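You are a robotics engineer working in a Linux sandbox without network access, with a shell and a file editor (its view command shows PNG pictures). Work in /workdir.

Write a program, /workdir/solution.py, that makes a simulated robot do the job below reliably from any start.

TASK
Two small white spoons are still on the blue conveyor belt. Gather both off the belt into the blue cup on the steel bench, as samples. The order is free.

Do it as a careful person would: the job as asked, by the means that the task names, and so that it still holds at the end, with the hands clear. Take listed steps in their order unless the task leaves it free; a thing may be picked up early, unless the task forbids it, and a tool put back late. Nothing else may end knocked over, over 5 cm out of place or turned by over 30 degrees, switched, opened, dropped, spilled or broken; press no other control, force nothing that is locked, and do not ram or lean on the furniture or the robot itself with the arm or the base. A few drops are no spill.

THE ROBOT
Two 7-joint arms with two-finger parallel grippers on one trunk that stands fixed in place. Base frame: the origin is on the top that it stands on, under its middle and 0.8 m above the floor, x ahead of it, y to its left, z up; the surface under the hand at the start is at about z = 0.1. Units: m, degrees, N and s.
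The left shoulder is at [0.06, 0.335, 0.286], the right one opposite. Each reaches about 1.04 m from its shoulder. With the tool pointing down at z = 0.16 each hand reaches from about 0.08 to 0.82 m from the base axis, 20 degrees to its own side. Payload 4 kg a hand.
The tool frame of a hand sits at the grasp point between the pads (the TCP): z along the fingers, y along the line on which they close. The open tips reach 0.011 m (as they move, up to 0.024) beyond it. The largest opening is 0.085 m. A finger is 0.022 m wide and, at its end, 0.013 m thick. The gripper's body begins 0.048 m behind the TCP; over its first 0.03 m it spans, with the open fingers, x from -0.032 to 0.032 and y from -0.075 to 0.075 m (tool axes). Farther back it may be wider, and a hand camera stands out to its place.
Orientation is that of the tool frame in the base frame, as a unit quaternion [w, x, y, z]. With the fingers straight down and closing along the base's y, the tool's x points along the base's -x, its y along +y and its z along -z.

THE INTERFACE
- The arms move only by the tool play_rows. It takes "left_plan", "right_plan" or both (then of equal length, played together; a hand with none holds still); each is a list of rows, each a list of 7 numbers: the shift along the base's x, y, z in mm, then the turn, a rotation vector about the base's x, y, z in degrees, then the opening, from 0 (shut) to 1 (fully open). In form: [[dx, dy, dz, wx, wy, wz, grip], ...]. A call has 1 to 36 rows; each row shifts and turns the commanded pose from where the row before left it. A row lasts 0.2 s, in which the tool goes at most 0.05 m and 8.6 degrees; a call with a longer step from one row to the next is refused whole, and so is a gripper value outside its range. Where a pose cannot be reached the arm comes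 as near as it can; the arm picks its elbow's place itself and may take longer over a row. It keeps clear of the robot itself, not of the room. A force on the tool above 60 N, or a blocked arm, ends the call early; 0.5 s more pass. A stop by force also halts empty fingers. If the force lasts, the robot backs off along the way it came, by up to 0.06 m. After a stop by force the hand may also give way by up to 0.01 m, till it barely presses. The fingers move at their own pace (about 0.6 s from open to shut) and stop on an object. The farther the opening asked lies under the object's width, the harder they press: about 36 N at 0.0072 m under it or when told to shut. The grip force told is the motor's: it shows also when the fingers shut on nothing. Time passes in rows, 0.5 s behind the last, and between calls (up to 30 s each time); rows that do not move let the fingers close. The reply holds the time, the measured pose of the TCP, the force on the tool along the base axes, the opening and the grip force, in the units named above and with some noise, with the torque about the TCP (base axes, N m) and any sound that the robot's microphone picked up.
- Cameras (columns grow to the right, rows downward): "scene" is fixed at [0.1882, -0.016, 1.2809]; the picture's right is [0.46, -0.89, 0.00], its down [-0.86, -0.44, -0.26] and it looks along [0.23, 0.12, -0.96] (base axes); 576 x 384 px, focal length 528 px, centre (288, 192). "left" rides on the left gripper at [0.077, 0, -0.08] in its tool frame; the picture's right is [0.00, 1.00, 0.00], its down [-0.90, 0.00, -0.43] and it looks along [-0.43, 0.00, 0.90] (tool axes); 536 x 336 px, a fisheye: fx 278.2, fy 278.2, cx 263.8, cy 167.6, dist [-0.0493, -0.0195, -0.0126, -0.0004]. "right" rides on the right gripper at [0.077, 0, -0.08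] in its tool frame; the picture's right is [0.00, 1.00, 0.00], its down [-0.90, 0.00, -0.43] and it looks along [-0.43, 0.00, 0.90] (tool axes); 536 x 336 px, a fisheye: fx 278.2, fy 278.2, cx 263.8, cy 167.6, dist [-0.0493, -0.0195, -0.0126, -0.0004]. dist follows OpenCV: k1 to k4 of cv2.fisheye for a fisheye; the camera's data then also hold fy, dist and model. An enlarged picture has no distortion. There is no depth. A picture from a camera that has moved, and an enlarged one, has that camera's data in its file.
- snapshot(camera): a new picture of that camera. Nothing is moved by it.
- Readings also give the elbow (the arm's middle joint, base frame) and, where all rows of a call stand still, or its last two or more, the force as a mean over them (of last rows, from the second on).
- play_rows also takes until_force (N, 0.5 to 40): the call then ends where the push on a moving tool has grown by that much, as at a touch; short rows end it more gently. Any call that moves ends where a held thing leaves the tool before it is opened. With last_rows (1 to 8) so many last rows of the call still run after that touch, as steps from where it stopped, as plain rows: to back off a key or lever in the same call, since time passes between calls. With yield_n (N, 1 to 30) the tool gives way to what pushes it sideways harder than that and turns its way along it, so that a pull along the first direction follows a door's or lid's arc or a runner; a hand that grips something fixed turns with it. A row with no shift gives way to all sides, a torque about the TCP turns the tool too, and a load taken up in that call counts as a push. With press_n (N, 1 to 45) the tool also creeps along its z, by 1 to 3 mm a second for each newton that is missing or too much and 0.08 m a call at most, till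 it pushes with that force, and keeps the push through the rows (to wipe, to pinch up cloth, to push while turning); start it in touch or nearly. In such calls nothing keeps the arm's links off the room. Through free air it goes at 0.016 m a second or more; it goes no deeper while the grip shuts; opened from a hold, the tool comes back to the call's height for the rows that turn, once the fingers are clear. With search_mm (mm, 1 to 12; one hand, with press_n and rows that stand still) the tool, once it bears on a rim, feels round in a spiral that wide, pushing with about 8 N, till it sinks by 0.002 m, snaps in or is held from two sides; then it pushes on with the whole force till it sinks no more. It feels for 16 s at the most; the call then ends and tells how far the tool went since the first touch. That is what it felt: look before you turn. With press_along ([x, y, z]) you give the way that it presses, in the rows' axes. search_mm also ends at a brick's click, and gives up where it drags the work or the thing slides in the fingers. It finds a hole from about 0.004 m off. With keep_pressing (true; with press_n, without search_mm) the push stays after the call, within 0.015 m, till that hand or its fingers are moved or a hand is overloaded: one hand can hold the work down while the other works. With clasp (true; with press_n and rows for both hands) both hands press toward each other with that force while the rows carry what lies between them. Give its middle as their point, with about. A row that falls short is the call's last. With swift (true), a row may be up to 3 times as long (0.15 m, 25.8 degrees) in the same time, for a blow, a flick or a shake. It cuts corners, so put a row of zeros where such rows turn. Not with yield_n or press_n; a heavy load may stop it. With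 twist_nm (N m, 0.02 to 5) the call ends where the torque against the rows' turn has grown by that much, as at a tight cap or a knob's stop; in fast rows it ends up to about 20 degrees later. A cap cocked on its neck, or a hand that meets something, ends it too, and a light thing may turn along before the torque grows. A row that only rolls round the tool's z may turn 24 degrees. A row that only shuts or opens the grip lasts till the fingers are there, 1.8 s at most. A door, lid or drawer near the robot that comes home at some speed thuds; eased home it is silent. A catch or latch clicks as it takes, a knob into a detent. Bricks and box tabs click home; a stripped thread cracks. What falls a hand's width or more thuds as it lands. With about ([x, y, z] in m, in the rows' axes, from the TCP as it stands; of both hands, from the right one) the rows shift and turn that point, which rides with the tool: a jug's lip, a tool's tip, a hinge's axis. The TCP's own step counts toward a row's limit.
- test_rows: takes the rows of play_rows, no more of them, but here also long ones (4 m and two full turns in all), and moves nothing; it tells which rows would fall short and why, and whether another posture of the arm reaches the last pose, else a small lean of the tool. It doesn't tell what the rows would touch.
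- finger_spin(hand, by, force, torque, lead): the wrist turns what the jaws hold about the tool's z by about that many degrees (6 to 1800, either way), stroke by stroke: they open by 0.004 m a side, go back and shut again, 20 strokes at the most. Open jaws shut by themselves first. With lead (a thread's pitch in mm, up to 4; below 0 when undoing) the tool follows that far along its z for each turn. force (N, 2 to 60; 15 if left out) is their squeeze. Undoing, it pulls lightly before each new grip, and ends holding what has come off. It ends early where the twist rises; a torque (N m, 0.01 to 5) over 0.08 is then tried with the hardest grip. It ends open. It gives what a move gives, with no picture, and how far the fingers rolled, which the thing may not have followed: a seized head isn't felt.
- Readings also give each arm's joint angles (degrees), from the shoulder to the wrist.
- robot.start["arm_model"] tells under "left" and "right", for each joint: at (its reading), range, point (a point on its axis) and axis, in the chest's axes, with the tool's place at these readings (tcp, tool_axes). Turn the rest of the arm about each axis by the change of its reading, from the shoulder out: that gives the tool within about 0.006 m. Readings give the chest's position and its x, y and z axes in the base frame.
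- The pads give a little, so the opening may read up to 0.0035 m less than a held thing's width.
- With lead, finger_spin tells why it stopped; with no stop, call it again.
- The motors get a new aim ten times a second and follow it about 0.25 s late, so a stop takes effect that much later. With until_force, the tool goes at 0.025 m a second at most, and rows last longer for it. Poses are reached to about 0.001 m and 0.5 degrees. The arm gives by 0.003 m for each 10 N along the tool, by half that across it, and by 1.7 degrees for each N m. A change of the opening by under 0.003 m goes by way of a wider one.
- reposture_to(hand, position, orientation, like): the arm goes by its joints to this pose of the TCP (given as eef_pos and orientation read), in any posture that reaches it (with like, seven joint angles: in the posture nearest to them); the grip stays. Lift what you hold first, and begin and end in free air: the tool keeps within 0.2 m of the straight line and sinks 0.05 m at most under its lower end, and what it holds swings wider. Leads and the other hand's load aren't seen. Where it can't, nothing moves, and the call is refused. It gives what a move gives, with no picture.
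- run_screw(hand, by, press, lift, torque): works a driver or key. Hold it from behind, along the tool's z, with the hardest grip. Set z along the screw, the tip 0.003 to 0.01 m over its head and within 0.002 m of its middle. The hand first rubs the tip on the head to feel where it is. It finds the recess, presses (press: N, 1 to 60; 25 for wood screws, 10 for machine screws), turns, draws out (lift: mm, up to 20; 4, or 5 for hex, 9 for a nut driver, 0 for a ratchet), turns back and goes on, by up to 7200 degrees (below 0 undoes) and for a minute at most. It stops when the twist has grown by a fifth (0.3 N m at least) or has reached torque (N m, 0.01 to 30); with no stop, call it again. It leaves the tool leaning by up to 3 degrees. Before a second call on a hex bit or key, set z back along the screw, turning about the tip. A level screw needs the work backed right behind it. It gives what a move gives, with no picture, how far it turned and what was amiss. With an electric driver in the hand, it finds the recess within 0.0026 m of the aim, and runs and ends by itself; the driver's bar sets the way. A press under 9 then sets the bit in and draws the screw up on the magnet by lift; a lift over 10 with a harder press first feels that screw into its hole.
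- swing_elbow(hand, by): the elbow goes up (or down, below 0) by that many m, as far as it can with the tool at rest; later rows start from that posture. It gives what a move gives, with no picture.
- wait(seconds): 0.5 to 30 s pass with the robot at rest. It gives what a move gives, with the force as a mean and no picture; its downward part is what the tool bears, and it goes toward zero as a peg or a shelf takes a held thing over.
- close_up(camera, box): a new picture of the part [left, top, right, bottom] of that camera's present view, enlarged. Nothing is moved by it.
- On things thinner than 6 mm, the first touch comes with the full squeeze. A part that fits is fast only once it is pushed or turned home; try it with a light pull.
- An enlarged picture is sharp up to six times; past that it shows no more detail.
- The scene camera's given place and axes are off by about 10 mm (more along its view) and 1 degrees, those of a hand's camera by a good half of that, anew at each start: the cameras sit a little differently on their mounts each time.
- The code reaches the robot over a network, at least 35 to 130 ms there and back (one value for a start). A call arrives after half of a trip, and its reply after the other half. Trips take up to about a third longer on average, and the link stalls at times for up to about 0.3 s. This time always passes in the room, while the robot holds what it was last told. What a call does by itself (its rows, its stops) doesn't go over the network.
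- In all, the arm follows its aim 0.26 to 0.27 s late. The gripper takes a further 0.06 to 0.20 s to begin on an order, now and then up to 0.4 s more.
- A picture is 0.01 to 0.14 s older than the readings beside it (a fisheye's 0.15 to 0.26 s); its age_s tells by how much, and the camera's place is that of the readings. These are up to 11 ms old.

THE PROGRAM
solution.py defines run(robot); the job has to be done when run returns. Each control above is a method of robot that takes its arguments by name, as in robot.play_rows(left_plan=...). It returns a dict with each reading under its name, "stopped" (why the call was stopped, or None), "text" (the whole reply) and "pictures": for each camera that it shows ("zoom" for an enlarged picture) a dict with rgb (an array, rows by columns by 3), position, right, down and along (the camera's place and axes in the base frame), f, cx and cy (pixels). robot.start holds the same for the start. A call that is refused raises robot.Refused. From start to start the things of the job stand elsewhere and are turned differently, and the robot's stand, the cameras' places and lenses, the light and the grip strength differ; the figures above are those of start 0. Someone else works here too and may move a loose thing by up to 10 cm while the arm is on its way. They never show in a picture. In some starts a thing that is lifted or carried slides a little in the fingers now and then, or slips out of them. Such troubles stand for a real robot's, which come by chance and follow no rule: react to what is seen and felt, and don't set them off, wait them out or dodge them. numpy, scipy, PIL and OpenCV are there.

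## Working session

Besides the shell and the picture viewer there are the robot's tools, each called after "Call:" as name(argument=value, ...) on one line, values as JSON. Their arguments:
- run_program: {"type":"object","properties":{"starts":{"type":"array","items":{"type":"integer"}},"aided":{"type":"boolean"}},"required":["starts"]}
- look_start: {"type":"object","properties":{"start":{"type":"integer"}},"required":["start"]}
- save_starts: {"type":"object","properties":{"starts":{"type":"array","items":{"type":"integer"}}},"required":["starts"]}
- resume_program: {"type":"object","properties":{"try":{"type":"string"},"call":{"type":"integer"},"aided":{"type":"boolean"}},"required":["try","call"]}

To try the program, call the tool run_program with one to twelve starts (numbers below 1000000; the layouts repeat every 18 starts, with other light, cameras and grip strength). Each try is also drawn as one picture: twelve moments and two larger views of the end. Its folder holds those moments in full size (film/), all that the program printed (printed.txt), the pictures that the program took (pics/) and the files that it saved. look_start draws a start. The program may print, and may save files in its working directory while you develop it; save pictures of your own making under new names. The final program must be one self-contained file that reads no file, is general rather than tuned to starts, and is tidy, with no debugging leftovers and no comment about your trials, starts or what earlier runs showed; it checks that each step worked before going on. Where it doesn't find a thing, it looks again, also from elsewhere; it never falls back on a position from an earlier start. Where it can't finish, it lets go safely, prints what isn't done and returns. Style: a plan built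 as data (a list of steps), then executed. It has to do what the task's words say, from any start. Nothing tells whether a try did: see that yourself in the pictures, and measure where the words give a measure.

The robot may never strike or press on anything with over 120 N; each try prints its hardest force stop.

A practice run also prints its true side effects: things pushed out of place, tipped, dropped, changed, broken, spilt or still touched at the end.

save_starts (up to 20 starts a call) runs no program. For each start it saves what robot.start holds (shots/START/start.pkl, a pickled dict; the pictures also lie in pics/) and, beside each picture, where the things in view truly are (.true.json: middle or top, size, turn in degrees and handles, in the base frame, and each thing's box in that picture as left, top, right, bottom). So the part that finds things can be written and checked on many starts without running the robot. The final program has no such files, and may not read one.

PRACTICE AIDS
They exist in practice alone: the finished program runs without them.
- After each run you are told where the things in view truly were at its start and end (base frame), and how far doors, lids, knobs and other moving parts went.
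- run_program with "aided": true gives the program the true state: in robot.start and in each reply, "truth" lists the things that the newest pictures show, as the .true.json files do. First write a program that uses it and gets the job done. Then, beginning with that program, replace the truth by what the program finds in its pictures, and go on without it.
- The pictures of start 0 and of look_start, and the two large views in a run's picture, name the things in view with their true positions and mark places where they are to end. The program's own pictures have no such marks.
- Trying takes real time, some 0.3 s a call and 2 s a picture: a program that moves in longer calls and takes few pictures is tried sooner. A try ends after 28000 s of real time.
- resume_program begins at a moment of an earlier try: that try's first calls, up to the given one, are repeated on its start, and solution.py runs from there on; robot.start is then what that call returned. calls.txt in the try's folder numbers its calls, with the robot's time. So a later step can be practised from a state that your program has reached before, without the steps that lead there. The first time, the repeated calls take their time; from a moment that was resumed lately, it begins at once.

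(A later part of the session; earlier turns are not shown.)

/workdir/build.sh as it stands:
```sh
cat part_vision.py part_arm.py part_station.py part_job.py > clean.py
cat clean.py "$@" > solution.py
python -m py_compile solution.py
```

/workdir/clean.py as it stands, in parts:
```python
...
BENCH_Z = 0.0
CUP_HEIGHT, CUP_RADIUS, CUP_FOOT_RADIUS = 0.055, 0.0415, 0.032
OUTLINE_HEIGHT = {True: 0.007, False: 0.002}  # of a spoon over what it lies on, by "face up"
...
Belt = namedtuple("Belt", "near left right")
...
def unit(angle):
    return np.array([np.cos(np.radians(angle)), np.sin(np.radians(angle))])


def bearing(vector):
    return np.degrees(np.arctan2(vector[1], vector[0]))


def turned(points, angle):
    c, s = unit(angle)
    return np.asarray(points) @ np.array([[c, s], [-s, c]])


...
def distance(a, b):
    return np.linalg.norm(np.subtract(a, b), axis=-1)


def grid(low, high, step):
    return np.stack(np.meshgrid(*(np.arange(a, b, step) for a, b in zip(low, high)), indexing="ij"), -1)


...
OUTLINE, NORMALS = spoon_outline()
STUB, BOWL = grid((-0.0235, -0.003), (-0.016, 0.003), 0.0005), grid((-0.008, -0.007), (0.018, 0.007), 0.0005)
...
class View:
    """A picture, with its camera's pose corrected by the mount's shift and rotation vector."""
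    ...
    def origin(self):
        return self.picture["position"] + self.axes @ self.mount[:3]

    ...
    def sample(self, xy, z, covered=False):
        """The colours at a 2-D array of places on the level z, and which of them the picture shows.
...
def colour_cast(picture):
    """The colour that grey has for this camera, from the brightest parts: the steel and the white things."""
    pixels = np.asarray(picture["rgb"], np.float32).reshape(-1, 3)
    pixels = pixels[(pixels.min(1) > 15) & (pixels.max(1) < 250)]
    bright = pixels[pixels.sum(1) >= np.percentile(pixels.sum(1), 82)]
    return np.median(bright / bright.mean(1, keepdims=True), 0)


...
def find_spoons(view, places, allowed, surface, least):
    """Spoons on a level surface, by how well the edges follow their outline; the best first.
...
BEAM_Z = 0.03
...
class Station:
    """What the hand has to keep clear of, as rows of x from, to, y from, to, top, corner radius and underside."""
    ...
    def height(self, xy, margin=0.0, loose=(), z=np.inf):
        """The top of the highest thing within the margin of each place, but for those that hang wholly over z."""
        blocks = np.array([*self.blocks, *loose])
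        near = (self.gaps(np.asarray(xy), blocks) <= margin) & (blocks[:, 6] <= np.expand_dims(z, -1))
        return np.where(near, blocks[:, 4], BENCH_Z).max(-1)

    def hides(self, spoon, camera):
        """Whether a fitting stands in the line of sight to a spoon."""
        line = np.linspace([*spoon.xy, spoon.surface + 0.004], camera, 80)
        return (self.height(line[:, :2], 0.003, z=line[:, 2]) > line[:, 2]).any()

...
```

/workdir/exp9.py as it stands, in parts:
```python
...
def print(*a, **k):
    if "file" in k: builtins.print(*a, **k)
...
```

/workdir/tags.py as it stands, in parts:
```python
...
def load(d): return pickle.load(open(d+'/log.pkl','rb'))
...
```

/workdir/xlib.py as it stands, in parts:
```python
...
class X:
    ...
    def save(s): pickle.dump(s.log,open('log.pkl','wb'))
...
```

```bash
cd /workdir; sed -n 1,330p part_job.py
```

```text
# ---------------------------------------------------------------- the job

# turn: of the tool from the spoon's axis; shift: toward the bowl; rise: after touching down; lean: toward the bowl.
Grip = namedtuple("Grip", "face_up turn shift opening rise lean most_lean")
GRIPS = [Grip(True, 0, 0.005, 0.043, 0.0015, 0, 5),  # across the bowl
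         Grip(True, 90, 0, 0.066, 0.005, 0, 2),  # end to end
         Grip(False, 90, -0.007, 0.061, 0.0055, 2, 2)]  # end to end: face down, the sides give no hold
# With an opening, the fingers straddle the spoon and one pushes it; with none, their tips press on it and drag it.
Slide = namedtuple("Slide", "opening start shift")
SURVEY = [((0.1, -0.17), -35), ((0.25, 0.02), -90), ((0.32, -0.17), -180)]  # camera from the belt's corner, yaw
BENCH_PLACES = [(-0.05, 0.1), (0.15, 0.1), (-0.12, 0.27), (-0.25, 0.13), (-0.22, -0.07), (-0.22, -0.27)]  # likewise
SEARCH_TURNS = (0, 180, 60, -60)  # of the hand, so that each round of a search sees from elsewhere
CARRY_Z = BENCH_Z + 0.095  # low, so that a spoon that slips does not bounce far, yet over the cup's rim
CLEAR_Z = BENCH_Z + 0.23  # over the things between the belt and the robot
LEAD_SCORE, FAIR_SCORE, SURE_SCORE = 0.35, 0.43, 0.54  # worth a look; proof in two pictures; proof in one


class Hitch(Exception):
    """A step did not work out."""


class HeldUp(Hitch):
    """The hand was held up on its way."""


class Lost(Hitch):
    """Trying again would not help."""


def alike(spoon, other, apart):
    return distance(spoon.xy, other.xy) < apart and abs(wrap(spoon.yaw - other.yaw)) < 10


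class Job:
    def __init__(self, robot):
        self.robot, self.arm, self.spare = robot, Arm(robot, "right"), Arm(robot, "left")
        self.casts = {camera: colour_cast(picture) for camera, picture in robot.start["pictures"].items()}
        self.mount, self.sightings, self.untouched = np.zeros(6), [], {}
        self.station = self.cup = self.white = self.spoon = self.overhang = self.drop = None
        self.leads = []  # spoons seen outside the cup
        self.trail = []  # places near which a spoon went missing
        self.misses = []  # places where a spoon could not be confirmed or gripped
        self.searches = self.in_cup = 0
        self.parked = self.surveyed = self.belt_clear = self.released = self.cup_in_doubt = False

    @property
    def holding(self):
        return self.arm.opening == 0 and self.arm.width > 0.003

    # ---- moving with care

    def loose(self, but=None):
        """The cup and the other spoon, as things to keep clear of."""
        discs = [] if self.cup is None else [disc(self.cup, CUP_RADIUS, BENCH_Z + CUP_HEIGHT)]
        others = [lead for lead in self.leads
                  if lead.score > SURE_SCORE and not (but and distance(lead.xy, but.xy) < 0.015)]
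        for other in sorted(others, key=lambda lead: -lead.score)[:max(0, SPOON_COUNT - self.in_cup - 1)]:
            discs += [disc(other.xy + along * unit(other.yaw), radius, other.surface + 0.007)
                      for along, radius in ((0.014, 0.011), (0, 0.012), (-0.018, 0.007))]
        return discs

    def move(self, waypoints, may_stop=False, **options):
        """Move the working hand and notice a slip. Tells whether it got there, if it may stop on the way."""
        start, held = self.arm.pose, self.holding
        arrived = self.arm.move(waypoints, **options)
        if held and self.arm.opening == 0 and not self.holding:
            way = subdivide([start, *waypoints], 0.01, 999)[:, :2]
            behind = way[:distance(way, self.arm.pose[:2]).argmin() + 1][::-1]
            self.note_missing(behind)
            self.cup_in_doubt = distance(behind[0], self.cup) < 0.15
            raise Hitch("the spoon slipped out of the fingers")
        if not (arrived or may_stop):
            raise HeldUp(f"the hand did not get there ({self.arm.reply['stopped'] or 'out of reach'})")
        return arrived

    def feel(self, goal):
        """Go slowly toward the goal and stop at a light touch. Gives how far short of it the hand is."""
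        self.move([goal], may_stop=True, step=0.003, until_force=3)
        return self.arm.pose[2] - goal[2]

    def work_free(self):
        """Where the robot itself bars the way straight up, lift the hand on the steepest slant that is free."""
        start, hand = self.arm.pose, hand_points(self.arm.width, self.holding)
        top = stretched(at_least(start, CLEAR_Z))
        if self.station is None or self.arm.can_reach(subdivide([start, top], 0.01, 8)[1:]):
            return
        for aside, heading in product((0.04, 0.08, 0.14), (-45, -90, 0)):
            way = subdivide([start, top + aside * np.pad(unit(heading), (0, 4))], 0.01, 8)[1:]
            if (self.station.floor(way, hand, 0.003, self.loose()) <= way[:, 2])[2:].all() and self.arm.can_reach(way):
                self.move(way[-1:], may_stop=True, step=0.005, until_force=5)
                return

    def way_to(self, goal, onward=()):
        """Waypoints up, across and down to the goal, or None if the arm cannot go there and on by these shifts."""
        if distance(goal[:2], self.station.corner + DOOR_EDGE) < FOREARM_ROOM:
            return None
        goal, start = self.arm.unwound(goal), self.arm.pose
        hand = hand_points(FULL_OPENING, self.holding)
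        cruise = self.station.floor(subdivide([upright(start), goal], 0.02, 10), hand, 0.035, self.loose()).max()
        top = at_least(start, cruise)
        way = [stretched(p) for p in ((start + top) / 2, upright(top), at_least(goal, cruise), goal)]
        return way if self.arm.can_reach([*way, *(way[-1] + shift for shift in onward)]) else None

    def travel(self, way, opening):
        """Follow a way. The fingers move only up in the clear, and the hand feels its way down between things."""
        goal = way[3]
        near = self.station.floor(goal, hand_points(opening, False), 0.015, self.loose(self.spoon), goal[2] - 0.045)[0]
        tight = near > goal[2] or goal[2] < CARRY_Z
        if opening == self.arm.opening and not tight:
            self.move(way)
            return
        if way[1][2] > self.arm.pose[2] + 0.005:
            self.move(way[:2])
        self.move(way[2:3], opening=opening)
        self.move(way[3:], **({"step": 0.005, "until_force": 5} if tight else {}))

    # ---- looking

    def view(self, reply, camera):
        """The picture of that camera in a reply, with its colour cast taken out."""
        picture = reply["pictures"][camera]
        picture = {**picture, "rgb": picture["rgb"] / self.casts[camera]}
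        return View(picture, self.mount) if camera == "right" else View(picture)

    def snapshot(self, camera="right"):
        return self.view(self.robot.snapshot(camera=camera), camera)

    def look(self, xy, camera_z, yaw, ahead=0.015):
        """A picture from above a place, which lies that far ahead of the camera; at the nearest yaw that works."""
        self.work_free()
        options = []
        for turn in range(-150, 181, 30):
            p = pose(xy + (CAMERA_OFFSET - ahead) * unit(yaw + turn), camera_z - CAMERA_HEIGHT, yaw + turn)
            p = at_least(p, self.station.floor(p, hand_points(FULL_OPENING, self.holding), 0.035, self.loose())[0])
            options.append((abs(turn) + 8 * distance(stretched(p)[4:], 0) + 5000 * cramp(p), p))
        for _, p in sorted(options, key=lambda option: option[0]):
            if way := self.way_to(p):
                try:
                    self.travel(way, 0 if self.holding else FULL_OPENING)
                except HeldUp as reason:
                    print(f"looking from where the hand stopped, as {reason}")
                return self.snapshot()
        return None

    def scan(self, view, centre, surfaces, radius=0.14):
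        """Note the spoons that a view shows round a place, on open parts of these surfaces."""
        places = grid(centre - radius, centre + radius, 0.001)
        found = []
        for surface in surfaces:
            allowed = self.station.height(places, z=surface) == surface
            if self.cup is not None and surface < BELT_Z:
                self.follow_cup(view, 0.85, 0.01)
                allowed &= distance(places, self.cup) > CUP_RADIUS
            if allowed.any():
                found += [spoon._replace(score=spoon.score * likeness(view, spoon))
                          for spoon in find_spoons(view, places, allowed, surface, 0.42)]
        found = [spoon for spoon in found if spoon.score > LEAD_SCORE and not self.station.hides(spoon, view.origin)]
        for spoon in found:
            if all(distance(spoon.xy, lead.xy) > 0.022 or spoon.score > lead.score for lead in self.leads):
                self.leads = [spoon, *(lead for lead in self.leads if distance(spoon.xy, lead.xy) > 0.022)]
        return found

    def learn_mount(self, view, spoons):
        """Spoons that have lain still between pictures tell how the camera sits on the hand."""
        for spoon in spoons:
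            if spoon.surface == BELT_Z and spoon.score > 0.78 and distance(spoon.xy, view.origin[:2]) < 0.22:
                number = next((n for n, old in self.untouched.items() if alike(old, spoon, 0.025)), len(self.sightings))
                self.untouched[number] = spoon
                self.sightings.append((number, view, spoon))
        if self.sightings:
            self.mount = calibrate(self.sightings)

    def follow_cup(self, view, least_share, least_move=0.0):
        """Update the cup's place from a view. Tells whether the view shows it."""
        for xy, share in find_cups(view, self.cup - 0.2, self.cup + 0.2, 0.3):
            if share >= least_share:
                if distance(xy, self.cup) > least_move:
                    self.cup = xy
                return True
        return False

    def cup_places(self):
        if self.cup is not None:
            yield self.cup
        yield from (xy for xy, share in find_cups(self.snapshot("scene"), (-0.3, -0.9), (0.8, 0.9)) if share > 0.6)
        yield from self.station.corner + BENCH_PLACES

    def look_into_cup(self):
        """A view from straight above the cup, searched for if need be."""
        for place in self.cup_places():
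            for _ in range(3):
                view = self.look(place, BENCH_Z + 0.29, LANE_YAW)
                cups = [xy for xy, share in find_cups(view, place - 0.25, place + 0.25) if share > 0.6] if view else []
                if not cups:
                    break
                self.cup = cups[0]
                if distance(self.cup, place) < 0.025:
                    return view
                place = self.cup
        raise Hitch("the blue cup was not found")

    def look_over_belt(self, turn=0):
        views = []
        for place, yaw in SURVEY:
            if view := self.look(self.station.corner + place, BELT_Z + 0.28, yaw + turn, ahead=0):
                self.learn_mount(view, self.scan(view, self.station.corner + (0.27, -0.17), [BELT_Z], 0.3))
                views.append(view)
        return views

    def note_missing(self, places):
        fresh = []
        for place in places:
            if all(distance(place, other) > 0.09 for other in fresh):
                fresh.append(place)
        self.trail = fresh + [place for place in self.trail if distance(fresh, place).min() > 0.06]

    def misses_at(self, spoon):
        return sum(distance(spoon.xy, place) < 0.02 for place in self.misses)

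    def confirm(self, lead):
        """Look at a spoon from close above, and make it the one to work on if it is there."""
        if lead.surface < BELT_Z and distance(lead.xy, self.cup) < 0.25:
            self.look_into_cup()  # the hand is to work beside the cup, which may have been moved
        options = self.grip_options(lead)
        yaw = (options[0][1][3] if options else LANE_YAW) + 50 * self.misses_at(lead)
        if lead.surface < BELT_Z and distance(lead.xy, self.cup) < 0.09:  # look toward the cup, not across it
            toward = bearing(self.cup - lead.xy)
            yaw = toward + np.clip(wrap(yaw - toward), -80, 80)
        overhung = self.station.height(lead.xy, 0.015) > BELT_Z  # then it shows only from the side
        ahead = 0.03 if lead.surface == BELT_Z else 0.13 if overhung else 0.05
        view = self.look(lead.xy, lead.surface + 0.18, yaw, ahead)
        self.leads = [other for other in self.leads if distance(other.xy, lead.xy) > 0.05]
        found = self.scan(view, lead.xy, [lead.surface]) if view else []
        self.learn_mount(view, found)
        for spoon in found:
            needed = FAIR_SCORE if alike(spoon, lead, 0.008) and lead.score > FAIR_SCORE else SURE_SCORE
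            if spoon.score > needed and distance(spoon.xy, lead.xy) < 0.035:
                self.spoon = fit_spoon(View(view.picture, self.mount), spoon.xy, spoon.yaw, spoon.surface, spoon.score)
                self.leads = [self.spoon, *(other for other in self.leads if distance(other.xy, spoon.xy) > 0.022)]
                return True
        self.misses += [lead.xy] * 3
        if lead.score > SURE_SCORE:
            self.note_missing([lead.xy])
        return False

    # ---- choosing how to take a spoon

    def grip_options(self, spoon, margin=0.006, face_up=None, loose=None):
        """(grip, pose at touchdown) for the grips that there is room for, the best first."""
        options, loose = [], self.loose(spoon) if loose is None else loose
        for rank, grip in enumerate(GRIPS):
            if grip.face_up != (spoon.face_up if face_up is None else face_up):
                continue
            xy, z = spoon.xy + grip.shift * unit(spoon.yaw), spoon.surface + tip_reach(grip.opening)
            for flip in (0, 180):
                poses = np.array([stretched(pose(xy, z, spoon.yaw + grip.turn + flip + skew)) for skew in (0, -10, 10)])
                floors = self.station.floor(poses, hand_points(grip.opening, False), margin, loose, spoon.surface)
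                fitting = poses[(floors <= z) & (distance(poses[:, 4:], 0) <= grip.most_lean)]
                options += [(200 * rank + abs(wrap(p[3] - LANE_YAW)), grip, p) for p in fitting[:1]]
        return [option[1:] for option in sorted(options, key=lambda option: option[0])]

    def troubles_along(self, spoon, lengths):
        """By heading, after each length that the spoon is free to slide: how far it is from being fit to grip."""
        loose, level = self.loose(spoon), BELT_Z if spoon.surface == BELT_Z else BENCH_Z
        targets = self.station.open_places(spoon.xy, level, loose)
        troubles = {}
        for heading in range(0, 360, 15):
            track = spoon.xy + lengths[:, None] * unit(heading)
            under = self.station.height(track[:, None] + 0.011 * unit(np.arange(0, 360, 45)).T, 0, loose, spoon.surface)
            free = np.cumprod(((level <= under) & (under <= spoon.surface)).all(1)) > 0
            troubles[heading] = np.array([
                0 if handy(xy) and self.grip_options(spoon._replace(xy=xy, surface=top), 0.012, loose=loose)
                else 0.03 + distance(xy, targets).min(initial=1) for xy, top in zip(track[free], under[free].max(1))])
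        return troubles, 0.03 + distance(spoon.xy, targets).min(initial=1)

    def slide_options(self, spoon):
        """Slides that bring a spoon to where a grip fits, or nearer to it; the best first."""
        loose, lengths = self.loose(spoon), np.arange(0.015, 0.2, 0.015)
        troubles, present = self.troubles_along(spoon, lengths)
        options = []

        def consider(xy, opening, yaw, lean, headings, most, penalty):
            hand = hand_points(opening, False)
            start = set_down(xy, spoon.surface + (0 if opening else 0.006), yaw, lean, opening)
            if opening and abs(start[4:] @ unit(yaw + 90)) > 3:
                return

            def fits(shifts, beneath=not opening):
                return self.station.floor(start + shifts, hand, 0.004, loose, spoon.surface, beneath) <= start[2]

            if not fits(0).all():
                return
            for heading in headings:
                left = troubles[heading % 360][:most]
                if left.min(initial=9) < present - 0.01:
                    shifts = (lengths[:len(left), None] + 0.012) * np.pad(unit(heading), (0, 4))
                    free = (np.cumprod(fits(shifts)) > 0) & fits(shifts, beneath=False)
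                    costs = np.where(free & (left < present - 0.01), left + 0.1 * lengths[:len(left)], 9)
                    if costs.min() < 9:
                        extra = penalty + 0.0006 * distance(lean, 0) + 0.00005 * abs(wrap(yaw - LANE_YAW))
                        options.append((costs.min() + extra, Slide(opening, start, shifts[costs.argmin()])))

        for yaw, tilt in product(range(0, 360, 15), (0, -15, 15, -30, 30)):
            span = 2 * np.abs(turned(OUTLINE, spoon.yaw) @ unit(yaw + 90)).max()
            consider(spoon.xy, span + 0.014, yaw, tilt * unit(yaw), (yaw - 90, yaw + 90), len(lengths), 0)
        leans = [(0, 0), *product((15, 28, 40, 50), range(0, 360, 30))]
        penalty = -0.3 if self.misses_at(spoon) % 2 else 0.03
        for yaw, (size, way) in product(range(0, 360, 30), leans):
            lean = size * unit(way)
            if size:  # a leaning fingertip holds best with its low edge behind the spoon's middle
                consider(spoon.xy + 0.011 * unit(way), 0, yaw, lean, range(way + 120, way + 241, 30), 2, penalty)
            for along in (0, 0.012, -0.012):
                consider(spoon.xy + along * unit(spoon.yaw), 0, yaw, lean, range(0, 360, 30), 2,
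                         penalty + 2 * abs(along) + 0.03 * bool(size))
        return [slide for _, slide in sorted(options, key=lambda option: option[0])]

    def carry_path(self, goal):
        """Waypoints along the lane, each as low as the things under the hand allow."""
        start = self.arm.pose
        corners = [pose(xy, start[2], goal[3]) for xy in self.station.route(start[:2], goal[:2])]
        poses = np.array([stretched(p) for p in subdivide([start, *corners], 0.042, 7.5)])
        hand, loose = hand_points(self.arm.width, True), self.loose()
        legs = [self.station.floor(np.linspace(a, b, 4), hand, 0.012, loose).max() for a, b in zip(poses, poses[1:])]
        floors = np.maximum(np.maximum([legs[0], *legs], [*legs, legs[-1]]), CARRY_Z)
        apart = np.abs(np.subtract.outer(np.arange(len(poses)), np.arange(len(poses))))
        poses[:, 2] = (floors - 0.024 * apart).max(1)
        poses = [stretched(p) for p in poses]
        return poses if poses[0][2] > start[2] + 0.01 else poses[1:]
```

```bash
cd /workdir; sed -n 330,600p part_job.py; cat t33.py; cat exp9.py
```

```text
        return poses if poses[0][2] > start[2] + 0.01 else poses[1:]

    def drop_poses(self):
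        """Poses with the spoon in the cup's mouth, the roomiest first. Wide-set fingers stay above the rim."""
        width = self.arm.width
        z = BENCH_Z + CUP_HEIGHT + tip_reach(width) + (0.004 if width > 0.03 else -0.008)
        poses = np.array([stretched(pose(self.cup - turned(self.overhang, yaw), z, yaw))
                          for yaw in LANE_YAW + np.array(sorted(range(-180, 180, 15), key=abs))])
        opened = hand_points(width + 0.007, False)
        poses[:, 2] = np.maximum(z, self.station.floor(poses, opened, 0.005, surface=BENCH_Z))
        return sorted(map(self.arm.unwound, poses), key=lambda p: (round(p[2] / 0.015), round(cramp(p) / 0.01)))

    # ---- steps

    def park_spare_arm(self):
        start = self.spare.pose
        for z, (radius, azimuth) in product((0.42, 0.36), ((0.38, 50), (0.45, 45), (0.45, 30))):
            yaw = start[3] + azimuth - self.spare.azimuth(start)
            way = [stretched(at_least(start, z), "left"), pose(SHOULDER["left"] + radius * unit(azimuth), z, yaw)]
            if self.spare.can_reach(way):
                self.parked = self.spare.move(way)
                return
        raise Hitch("no place to park was in reach")

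    def locate_belt(self):
        views = [*(self.view(self.robot.start, camera) for camera in self.casts), self.snapshot("scene")]
        belt = find_belt(views)
        for y in (-0.15, -0.45, -0.3):
            if not belt:
                self.move([at_least(self.arm.pose, 0.36), stretched(pose((0.4, y), 0.36, -20))], may_stop=True)
                views = [*views[-2:], self.snapshot()]
                belt = find_belt(views)
        if not belt:
            raise Hitch("the blue belt was not found")
        self.station = Station(belt)

    def survey_belt(self):
        views = self.look_over_belt()
        if not (belt := find_belt([View(view.picture, self.mount) for view in views])):
            raise Hitch("the hand camera did not show the belt")
        self.surveyed = distance(self.station.corner, (belt.near, belt.left)) < 0.08
        self.station = Station(belt)

    def find_cup(self):
        view = self.look_into_cup()
        self.white = white_in_cup(view, self.cup)

    def count_cup(self):
        """After a release, or a slip near the cup: see whether there is one more spoon in it."""
        if not self.cup_in_doubt:
            return
        view = self.look_into_cup()
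        white = white_in_cup(view, self.cup)
        beside = [spoon for spoon in self.scan(view, self.cup, [BENCH_Z]) if spoon.score > SURE_SCORE]
        if white > self.white + 0.3 or (self.released and white > 0.5 and not beside):
            self.in_cup += 1
            self.trail = [place for place in self.trail if distance(place, self.cup) > 0.03]
        elif self.released:
            self.note_missing([self.cup])
        self.white, self.released, self.cup_in_doubt = white, False, False

    def confirm_a_lead(self, least):
        """Check the leads with at least this score, till one proves to be a spoon."""
        for _ in range(5):
            leads = [lead for lead in self.leads
                     if lead.score > least and self.misses_at(lead) <= 3 + 2 * self.searches]
            leads.sort(key=lambda lead: (self.misses_at(lead) // 2, not self.grip_options(lead, 0.015), -lead.score))
            if leads and self.confirm(leads[0]):
                return True
        return False

    def search(self, places, turns):
        for place, turn in zip(places, np.broadcast_to(turns, len(places))):
            if view := self.look(place, 0.31, LANE_YAW + turn, ahead=0.06):
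                self.scan(view, place, [BELT_Z, BEAM_Z, BENCH_Z], 0.15)
            if self.confirm_a_lead(FAIR_SCORE):
                return True
        return False

    def find_spoon(self):
        """Go to a spoon already seen; else search where one went missing, round the cup, the belt and the bench."""
        if self.holding or self.confirm_a_lead(SURE_SCORE):
            return
        if self.searches >= len(SEARCH_TURNS):
            raise Lost("no spoon that the hand can get at was found")
        turn = SEARCH_TURNS[self.searches]
        sides = turn / 2 + np.array([0, 120, 240])
        if self.trail and (self.search(self.trail[:8], turn)
                           or self.search(self.cup - 0.03 * unit(LANE_YAW + sides).T, sides)):
            return
        self.look_over_belt(turn / 2)
        if not (self.confirm_a_lead(FAIR_SCORE) or self.search(self.station.corner + BENCH_PLACES, turn)
                or self.confirm_a_lead(LEAD_SCORE)):
            self.searches, self.cup_in_doubt = self.searches + 1, True
            raise Hitch("no spoon was found outside the cup")

    def slide_spoon(self):
        spoon = self.spoon
        slides = self.slide_options(spoon)
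        self.misses.append(spoon.xy)
        for slide in slides[:60]:
            up, entry = raised(np.zeros(6), 0.015), slide.shift * (slide.opening == 0)
            loop = np.array([np.zeros(6), -up, slide.shift - up, slide.shift])
            if way := self.way_to(slide.start + up + entry, loop - entry):
                break
        else:
            raise Hitch("the spoon lies where the fingers cannot get at it")
        self.travel(way, slide.opening)
        self.untouched = {}
        if entry.any():  # in from the side, where the drag will end, as something may hang over the spoon
            self.move([way[-1] - entry], step=0.005, until_force=3)
        if not 0.003 < self.feel(raised(way[-1] - entry, -0.027)) < (0.0165 if slide.opening else 0.022):
            raise Hitch("the fingertips did not land where the spoon lies")
        start = self.arm.pose
        if slide.opening:
            self.move([raised(start, 0.001)])
            self.move([raised(start, 0.001) + slide.shift], may_stop=True, step=0.005, until_force=8)
        else:
            self.move([start + slide.shift], may_stop=True, step=0.005, press_n=4)
        moved = spoon._replace(xy=spoon.xy + 0.85 * (self.arm.pose - start)[:2])
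        self.move([raised(self.arm.pose, 0.015)], step=0.01)
        self.leads = [moved if lead is spoon else lead for lead in self.leads]
        self.note_missing([moved.xy, spoon.xy])
        if not self.confirm(moved):
            raise Hitch("the spoon did not slide along with the fingers")

    def make_room(self):
        """Slide the spoon toward the open for as long as no grip fits where it lies."""
        for _ in range(4):
            if self.holding or self.grip_options(self.spoon):
                return
            self.slide_spoon()
        raise Hitch("there is no room yet to grip the spoon")

    def lies_between_fingers(self, spoon):
        places = grid(spoon.xy - 0.04, spoon.xy + 0.04, 0.001)
        found = find_spoons(self.snapshot(), places, distance(places, spoon.xy) < 0.006, spoon.surface, 0.4)
        return any(alike(other, spoon, 0.007) for other in found)

    def grip_spoon(self):
        if self.holding:
            return
        spoon, failed = self.spoon, self.misses_at(self.spoon)
        options = self.grip_options(spoon)
        if failed:
            options = [*options, *self.grip_options(spoon, face_up=not spoon.face_up)[:1]]
            options = [*options[failed // 2 % len(options):], *options]
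        for grip, touchdown in options:
            if way := self.way_to(raised(touchdown, 0.015)):
                break
        else:
            self.misses.append(spoon.xy)
            raise Hitch("no grip on the spoon was in reach")
        self.travel(way, grip.opening)
        if not self.lies_between_fingers(spoon):
            if not self.confirm(spoon) or distance(self.spoon.xy, spoon.xy) > 0.004:
                raise Hitch("the spoon is no longer where it was")
            self.travel([self.arm.pose, self.arm.pose, *way[2:]], grip.opening)
        touchdown[3], self.untouched = way[-1][3], {}
        self.misses.append(spoon.xy)
        if not 0.003 < self.feel(raised(touchdown, -0.01)) < 0.0145:
            raise Hitch("the fingers did not land beside the spoon")
        z = np.clip(touchdown[2], self.arm.pose[2] - 0.0015, self.arm.pose[2] + 0.0005)
        self.move([pose(touchdown[:2], z + grip.rise, touchdown[3], touchdown[4:] + grip.lean * unit(spoon.yaw))])
        self.move([self.arm.pose], opening=0)
        self.overhang = turned(spoon.xy - touchdown[:2], -touchdown[3])
        if not self.holding:
            raise Hitch("the fingers shut on nothing")
        self.move([stretched(raised(self.arm.pose, 0.02))], step=0.01)
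        self.leads = [lead for lead in self.leads if distance(lead.xy, spoon.xy) > 0.015]

    def carry_spoon(self):
        """Bring the spoon over the cup, wherever the cup stands by then."""
        for _ in range(4):
            for self.drop in self.drop_poses():
                path = self.carry_path(self.drop)
                if self.arm.can_reach([*path[::2], path[-1], self.drop]):
                    break
            else:
                raise Hitch("the cup was not in reach")
            self.move(path)
            if self.cup_stays(0.5):
                return
        raise Hitch("the hand did not come over the cup")

    def cup_stays(self, least_share):
        """See whether the cup is still under the hand, and aim the drop at where it shows."""
        before = self.cup
        if not self.follow_cup(self.snapshot(), least_share):
            self.move([at_least(self.arm.pose, CARRY_Z)])
            self.look_into_cup()
            return False
        self.drop[:2] += self.cup - before
        return distance(self.cup, before) < 0.008

    def release_spoon(self):
        above = self.arm.pose
        if self.feel(self.drop) > 0.025 or not self.cup_stays(0.45):
            self.move([at_least(self.arm.pose, above[2])])
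            raise Hitch("the spoon was not over the cup's opening")
        self.released = self.cup_in_doubt = True
        self.move([self.arm.pose], opening=self.arm.width + 0.007)
        self.move([at_least(raised(self.arm.pose, 0.02), above[2])], step=0.02)

    def check_belt(self):
        self.leads, self.misses = [], []
        self.belt_clear = len(self.look_over_belt()) > 1 and not self.confirm_a_lead(FAIR_SCORE)

    def stand_down(self):
        """Lay a spoon that is still held on the open belt, and lift the hand clear."""
        if self.holding:
            place = pose(self.station.corner + (0.15, -0.17), BELT_Z + 0.04, LANE_YAW)
            self.move(self.way_to(place) or [self.arm.pose], may_stop=True)
            self.feel(raised(self.arm.pose, -0.2))
            self.move([self.arm.pose], may_stop=True, opening=self.arm.width + 0.01)
        self.work_free()
        self.move([stretched(at_least(self.arm.pose, 0.28))], may_stop=True)


# ---------------------------------------------------------------- the plan

Stage = namedtuple("Stage", "aim steps met tries")


def make_plan(job):
    gather = [job.count_cup, job.find_spoon, job.make_room, job.grip_spoon, job.carry_spoon, job.release_spoon,
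              job.count_cup]
    return [
        Stage("park the left arm", [job.park_spare_arm], lambda: job.parked, 3),
        Stage("find the belt", [job.locate_belt], lambda: job.station is not None, 2),
        Stage("survey the belt", [job.survey_belt], lambda: job.surveyed, 3),
        Stage("find the cup", [job.find_cup], lambda: job.white is not None, 3),
        *(Stage(f"put spoon {n} in the cup", gather, lambda n=n: job.in_cup >= n, 24)
          for n in range(1, SPOON_COUNT + 1)),
        Stage("see that no spoon is left on the belt", [job.check_belt, *gather], lambda: job.belt_clear, 4),
    ]


def execute(plan, hitches):
    """Work through the stages, starting a stage afresh after a hitch. Gives the aims that were not met."""
    for index, stage in enumerate(plan):
        for _ in range(stage.tries):
            try:
                for step in stage.steps:
                    if not stage.met():
                        step()
            except hitches as hitch:
                print(f"{stage.aim}: {hitch}")
                if isinstance(hitch, Lost):
                    break
        if not stage.met():
            return [left.aim for left in plan[index:]]
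    return []


def run(robot):
    job, hitches = Job(robot), (Hitch, robot.Refused)
    undone = execute(make_plan(job), hitches)
    try:
        job.stand_down()
    except hitches as hitch:
        undone.append(f"lift the hand clear ({hitch})")
    print("Not done: " + "; ".join(undone) if undone else "Both spoons are in the cup and the belt is clear.")
import pickle, sys, re, numpy as np, cv2
from PIL import Image
from clean import *
run_, at = sys.argv[1], np.array([float(sys.argv[2]), float(sys.argv[3])]); lo = int(sys.argv[4]); N = 12
log = pickle.load(open(f'runs/{run_}/log.pkl','rb'))
line = [l for l in open(f'runs/{run_}/trace.txt') if 'end survey_belt' in l][-1]
mount = np.array(re.findall(r"\[([^\[\]]*)\]", line)[-1].split(), float)
cast = colour_cast(log[0][1]['pictures']['right'])
ims=[]
for i,(tag,r,_) in enumerate(log):
    p = r['pictures'].get('right')
    if p is None or i<lo or len(ims)>=N: continue
    v = View({**p,'rgb':p['rgb']/cast}, mount); u = v.project(np.array([*at,0.004]))
    if not (20<u[0]<516 and 20<u[1]<316) or distance(v.origin[:2],at)>0.2: continue
    places = grid(at-0.05, at+0.05, 0.001)
    f = find_spoons(v, places, distance(places,at)<0.01, 0, 0.1)
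    print(i, tag, np.round(v.origin,2), [(round(float(s.score),2), round(float(likeness(v,s)),2), round(s.yaw), s.face_up, round(float(s.scale),2)) for s in f])
    g = grid(at-0.044, at+0.044, 0.000333); rgb, seen = v.sample(g, 0.003, True)
    im = np.ascontiguousarray(np.clip((rgb - 60) * 1.4 * (0.6+0.4*seen[...,None]),0,255).astype(np.uint8))
    for s in f:
        for q in (s.xy + s.scale*turned(OUTLINE[::3], s.yaw) - at + 0.044)/0.000333: cv2.circle(im,(int(q[1]),int(q[0])),1,(255,0,0),-1)
    cv2.putText(im,str(i),(4,20),0,0.7,(255,0,0),2); ims.append(im[:264,:264])
ims += [ims[0]*0]*(N-len(ims))
Image.fromarray(np.vstack([np.hstack(ims[k:k+6]) for k in range(0,N,6)])).save('m.png')

# ---- practice only: let go right beside the cup, count recoveries
import builtins
def print(*a, **k):
    if "file" in k: builtins.print(*a, **k)
DROPS = 4; SPOON_COUNT = 1
_st = dict(n=0); _rng = np.random.default_rng(); _ev = open("drops.txt", "w")
_carry, _plan = Job.carry_spoon, make_plan
def make_plan(job): return [s._replace(tries=30, met=lambda: False) if "put" in s.aim else s for s in _plan(job)][:-1]
def carry_spoon(job):
    s = job.robot
    if _st.get("open"): print("   recovered at", np.round(job.arm.pose[:2] - job.cup, 3), "t", s.last["time_s"], file=_ev, flush=True); _st["open"] = False
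    if _st["n"] >= DROPS: job.move([at_least(job.arm.pose, 0.1)]); job.move([job.arm.pose], opening=job.arm.width + 0.01); raise Lost("done")
    start = job.arm.pose; _carry(job); _st["n"] += 1
    for _ in range(50):
        p = job.arm.pose.copy(); p[:2] += _rng.uniform(0.05, 0.058) * unit(_rng.uniform(0, 360)); p = stretched(at_least(p, 0.098))
        if job.station.floor(p, hand_points(0.06, True), 0.008)[0] <= p[2] and job.station.height(p[:2], 0.025) == 0 and job.arm.can_reach([p]): break
    else: raise Lost("no place")
    job.move([p]); job.move([p], opening=job.arm.width + 0.012)
    print("drop", _st["n"], "at", np.round(p[:2] - job.cup, 3), "cup", np.round(job.cup - job.station.corner, 3), "t", s.last["time_s"], file=_ev, flush=True)
    _st["open"] = True; _st["see"] = job.cup.copy()
    job.trail = []; job.note_missing([job.cup, job.cup + 0.1 * unit(bearing(job.station.lane[1] - job.cup))]); job.leads = []; job.misses = []; job.searches = 0; job.cup_in_doubt = True
    raise Hitch("dropped")
Job.carry_spoon = carry_spoon
_scan = Job.scan
Job.scan = lambda job, view, centre, surfaces, radius=0.14: _scan(job, view, centre, [x for x in surfaces if x < BELT_Z or not _st.get("open")], radius)
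_find = Job.find_spoon
def find_spoon(job):
    if _st.get("open") and (job.in_cup or job.searches >= 2):
        print("   IN CUP" if job.in_cup else "   GAVE UP", file=_ev, flush=True); _st["open"] = False
        job.in_cup = 0; job.trail = []; job.leads = []; job.searches = 0; _st["second"] = _st.get("second", 0) + 1
        if _st["second"] > 1: raise Lost("no more spoons")
    return _find(job)
Job.find_spoon = find_spoon
_snap = _Spy.snapshot
def snapshot(s, **k):
    r = _snap(s, **k)
    if _st.get("open"):
        now = [(np.round(np.array(t["centre"]) - [*_st["see"], 0], 3).tolist(), t["yaw"], t["tilt"]) for t in r.get("truth", []) if t["name"] == "plastic spoon" and t["centre"][2] < 0.09]
        if now and now != _st.get("was"): print("      ", s.tag, now, file=_ev, flush=True); _st["was"] = now
    return r
_Spy.snapshot = snapshot
```

```bash
cd /workdir; cat t20.py; echo ----; cat t32.py; echo ---; cat harness.py; ls runs | awk -F_ '{print $1}' | uniq -c | tr '\n' ' '; nproc; ls runs/040_start217
```

```text
import json, sys, glob
from PIL import Image
from clean import *
def load(p):
    d = json.load(open(p + ".json")); d["rgb"] = np.array(Image.open(p + ".png").convert("RGB"))
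    for k in ("position","right","down","along"): d[k] = np.array(d[k])
    return d
if __name__ == "__main__":
    ps = sorted(p[:-4] for p in glob.glob(sys.argv[1] + "/pics/*.png"))
    ds = [load(p) for p in ps]
    print(find_belt([View(d) for d in ds[:4]]))
    for i in range(4, len(ds), 3): print([p[-9:] for p in ps[i:i+3]], find_belt([View(d) for d in ds[i:i+3]]))
    ims = [cv2.resize(d["rgb"], (402, 252), interpolation=cv2.INTER_AREA) for d in ds[:12]]
    Image.fromarray(np.vstack([np.hstack(ims[i:i+4]) for i in (0, 4, 8)])).save("m.png")
----
import pickle, sys, numpy as np, cv2
from PIL import Image
from clean import *
log = pickle.load(open('runs/039_start217/log.pkl','rb'))
mount = np.array([-0.0063,0.0092,-0.0078,-0.007,-0.0034,-0.0062]); at = np.array([0.194,0.004])
cast = colour_cast(log[0][1]['pictures']['right'])
st = Station(Belt(0.336,0.057,-0.295))
ims=[]
for i,(tag,r,_) in enumerate(log):
    p = r['pictures'].get('right')
    if p is None or i<9: continue
    v = View({**p,'rgb':p['rgb']/cast}, mount)
    u = v.project(np.array([*at,0.004]))
    if not (20<u[0]<516 and 20<u[1]<316) or distance(v.origin[:2],at)>0.25: continue
    places = grid(at-0.05, at+0.05, 0.001)
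    f = find_spoons(v, places, distance(places,at)<0.01, 0, 0.1)
    if len(ims)<18:
        print(i, tag, np.round(v.origin,2), [(round(float(s.score),2), round(float(likeness(v,s)),2), round(s.yaw), bool(st.hides(s,v.origin))) for s in f])
        im = cv2.getRectSubPix(p['rgb'], (88,88), (float(u[0]),float(u[1]))); im = cv2.resize(im,None,fx=3,fy=3,interpolation=cv2.INTER_CUBIC); cv2.putText(im,str(i),(4,20),0,0.7,(255,0,0),2); ims.append(im)
ims += [ims[0]*0]*(18-len(ims))
Image.fromarray(np.vstack([np.hstack(ims[k:k+6]) for k in (0,6,12)])).save('m.png')
print(st.height(at), at-st.corner)
---


# ================= development harness (not part of the final program)
import pickle, time, traceback
_run = run
class _Spy:
    def __init__(s, robot): s.r = robot; s.start = robot.start; s.Refused = robot.Refused; s.log = [("start", robot.start, None)]; s.last = robot.start; s.f = open("trace.txt", "w"); s.tag = ""
    def say(s, *a): print(*a, file=s.f, flush=True)
    def test_rows(s, **k):
        r = s.r.test_rows(**k)
        if "every row" not in r["text"]: s.say("   test:", r["text"][:200].replace("\n", " "))
        return r
    def play_rows(s, **k):
        k = MEDDLE(s, k)
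        r = s.last = s.r.play_rows(**k); h = "right" if "right_plan" in k else "left"
        s.say(f"   {r['time_s']} {h[0]} n{len(k[h+'_plan'])}", r[h+"_eef_pos"], "w", r[h+"_width"], "j7", r[h+"_joint angles"][6], "F", r[h+"_force"], {a: b for a, b in k.items() if "plan" not in a} or "", (r["stopped"] or "")[:70], *[l for l in r["text"].split("\n") if l.startswith("heard")])
        return r
    def snapshot(s, **k):
        r = s.r.snapshot(**k); s.log.append((s.tag, r, s.last)); s.say("   snap", len(s.log) - 1, k["camera"], [(t["centre"], t["yaw"], t["tilt"]) for t in r.get("truth", []) if t["name"] in ("plastic spoon", "sample cup")] or ""); return r
def MEDDLE(s, k): return k
def run(robot):
    np.set_printoptions(precision=4, suppress=True, linewidth=200)
    spy = _Spy(robot)
    def wrap_step(name):
        f = getattr(Job, name)
        def g(job, *a):
            spy.tag = name; spy.say(name, *[(np.round(l.xy,3),round(l.yaw),l.surface,round(float(l.score),2)) for l in a]); t = time.process_time(); spy.job = job
            try: return f(job, *a)
            except Hitch as e: spy.say("  HITCH", e); raise
            finally: (name in ("count_cup","make_room") and time.process_time()-t<0.05) or name=="find_spoon" or spy.say("  end", name, f"cpu {time.process_time()-t:.1f}", "leads", ["%.3f %.3f %d z%g %s %.2f" % (*l.xy, l.yaw, l.surface, "U" if l.face_up else "D", l.score) for l in job.leads], "cup", job.cup, "white", job.white and round(job.white, 2), "in", job.in_cup, *((np.round(job.station.belt,3), job.mount) if name in ("survey_belt",) else ()))
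        setattr(Job, name, g)
    for n in "park_spare_arm locate_belt survey_belt find_cup count_cup find_spoon confirm slide_spoon grip_spoon carry_spoon release_spoon check_belt stand_down".split(): wrap_step(n)
    try: _run(spy)
    except Exception: spy.say(traceback.format_exc()); raise
    finally: pickle.dump(spy.log, open("log.pkl", "wb"))
      1 002       1 003       1 004       1 005       1 006       2 007       6 008       1 009       3 010       1 011       2 012       6 013       2 014       4 015       1 016       3 017       3 018       9 019       9 020       1 021       1 022       1 023       8 024       1 025       2 026       1 027       1 028       1 029       1 030       1 031       1 032       9 033       6 039       3 040 2
calls.txt
drops.txt
film
film.png
log.pkl
pics
printed.txt
solution.py
trace.txt
```

```bash
cd /workdir; sh build.sh; cat > t34.py <<'E'
import pickle, sys, re, glob, numpy as np, cv2, os
from multiprocessing import Pool
from clean import *
def one(run_):
    out=[]
    try:
        log = pickle.load(open(f'{run_}/log.pkl','rb'))
        line = [l for l in open(f'{run_}/trace.txt') if 'end survey_belt' in l][-1]
    except Exception as e: return out
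    if 'truth' not in log[0][1]: return out
    br = re.findall(r"\[([^\[\]]*)\]", line)
    mount = np.array(br[-1].split(), float); belt = Belt(*np.array(br[-2].split(), float)); st = Station(belt)
    cast = colour_cast(log[0][1]['pictures']['right'])
    idx=[i for i,(tag,r,_) in enumerate(log) if 'right' in r['pictures'] and tag in ('find_spoon','confirm','count_cup')]
    cup=None
    for i in idx[::max(1,len(idx)//25)]:
        tag,r,_=log[i]; p=r['pictures']['right']
        v = View({**p,'rgb':p['rgb']/cast}, mount)
        T=[t for t in r.get('truth',[]) if t['name']=='plastic spoon']
        C=[t for t in r.get('truth',[]) if t['name']=='sample cup']
        c = v.origin[:2]+ 0.04*unit(bearing(v.axes[:2,2]))*(-1 if False else 1)
        places = grid(c-0.15,c+0.15,0.001)
        for surface in (BEAM_Z,BENCH_Z):
            allowed = st.height(places,z=surface)==surface
            if C: allowed &= distance(places,C[0]['centre'][:2])>CUP_RADIUS
            if not allowed.any(): continue
            for s in find_spoons(v,places,allowed,surface,0.42):
                if st.hides(s,v.origin): continue
                z = s.surface + OUTLINE_HEIGHT[s.face_up]
                offsets = np.arange(-0.006, 0.0061, 0.0005)
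                profiles = s.scale * OUTLINE[:, None] + offsets[:, None] * NORMALS[:, None]
                (rim, rs), (bowl, bs) = (v.sample(s.xy + turned(q, s.yaw), z, True) for q in (profiles, s.scale * BOWL))
                if min(rs.all(1).mean(), bs.mean()) < 0.4: continue
                grey, bowl = cv2.blur(rim[..., :2].mean(-1), (1, 5))[rs.all(1)], bowl[bs]
                steps, middles = np.abs(grey[:, 3:] - grey[:, :-3]), (offsets[3:] + offsets[:-3]) / 2
                crisp = (steps[:, np.abs(middles) < 0.0014].max(1) > 1.8 * steps[:, middles > 0.0035].mean(1) + 1).mean()
                if s.score*crisp<0.33: continue
                d=min([distance(s.xy,t['centre'][:2]) for t in T if abs(t['centre'][2]-surface)<0.02]+[9])
                dany=min([distance(s.xy,t['centre'][:2]) for t in T]+[9])
                g = grid(s.xy-0.04, s.xy+0.04, 0.0008); im = np.clip(v.sample(g, z)[0],0,255).astype(np.uint8)[:100,:100]
                out.append(dict(run=run_,i=i,s=tuple(s),score=float(s.score*crisp),d=d,dany=dany,im=im,bowl=bowl[::7].copy()))
    return out
if __name__=='__main__':
    runs=sorted(r for r in glob.glob('runs/0[234]*') if os.path.exists(r+'/log.pkl'))
    with Pool(2) as p: res=sum(p.map(one,runs,1),[])
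    pickle.dump(res,open('bench.pkl','wb')); print(len(runs),len(res))
E
time timeout 570 python t34.py
```

```text
16 107
real	4m33.727s
user	6m54.106s
sys	0m15.702s
```

```bash
cd /workdir; cat > t35.py <<'E'
import pickle, numpy as np, cv2
from PIL import Image
R=pickle.load(open('bench.pkl','rb'))
for r in R:
    b=r['bowl']; r['e']=[np.percentile(b.min(-1),q)/np.percentile(b.max(-1),80) for q in (5,15,30)]
T=[r for r in R if r['d']<0.01]; F=[r for r in R if r['d']>=0.01]
print(len(T),len(F))
print('true, low evenness');
T.sort(key=lambda r:r['e'][0]); F.sort(key=lambda r:-r['e'][1])
for r in T[:16]: print(r['run'][5:],r['i'],round(r['score'],2),np.round(r['e'],2))
print('false')
for r in F[:30]: print(r['run'][5:],r['i'],round(r['score'],2),np.round(r['e'],2),round(r['dany'],3),r['s'][2])
def row(L):
    ims=[cv2.resize(r['im'],(120,120)) for r in L]; ims+=[np.zeros((120,120,3),np.uint8)]*(12-len(ims)); return np.hstack(ims)
Image.fromarray(np.vstack([row(T[:12]),row(F[:12]),row(F[12:24])])).save('m.png')
E
python t35.py
```

```text
98 9
true, low evenness
026_start13 14 0.82 [0.78 0.89 0.91]
040_start217 62 0.38 [0.79 0.86 0.91]
040_start217 65 0.74 [0.83 0.86 0.91]
026_start13 13 0.79 [0.85 0.9  0.92]
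040_start217 86 0.51 [0.85 0.9  0.93]
040_start217 59 0.4 [0.85 0.89 0.92]
040_start217 12 0.42 [0.86 0.92 0.95]
026_start13 23 0.74 [0.86 0.89 0.91]
030_start17 10 0.9 [0.86 0.88 0.93]
040_start217 27 0.7 [0.86 0.9  0.94]
040_start217 53 0.53 [0.86 0.9  0.93]
026_start13 15 0.79 [0.86 0.92 0.95]
030_start17 12 0.85 [0.87 0.88 0.94]
026_start13 27 0.74 [0.87 0.91 0.96]
040_start217 56 0.49 [0.87 0.91 0.94]
040_start217 77 0.49 [0.88 0.93 0.96]
false
026_start13 19 0.34 [0.93 0.94 0.95] 0.102 0.0
040_start217 62 0.33 [0.74 0.76 0.8 ] 0.015 0.0
030_start17 55 0.4 [0.52 0.75 0.88] 0.195 0.0
040_start217 12 0.34 [0.27 0.73 0.91] 0.103 0.0
040_start260 47 0.38 [0.63 0.68 0.79] 0.068 0.0
040_start260 65 0.36 [0.64 0.66 0.72] 0.157 0.0
040_start286 39 0.36 [0.54 0.56 0.62] 0.434 0.0
030_start17 41 0.38 [0.48 0.53 0.62] 0.39 0.0
040_start217 15 0.37 [0.39 0.49 0.6 ] 0.164 0.0
```

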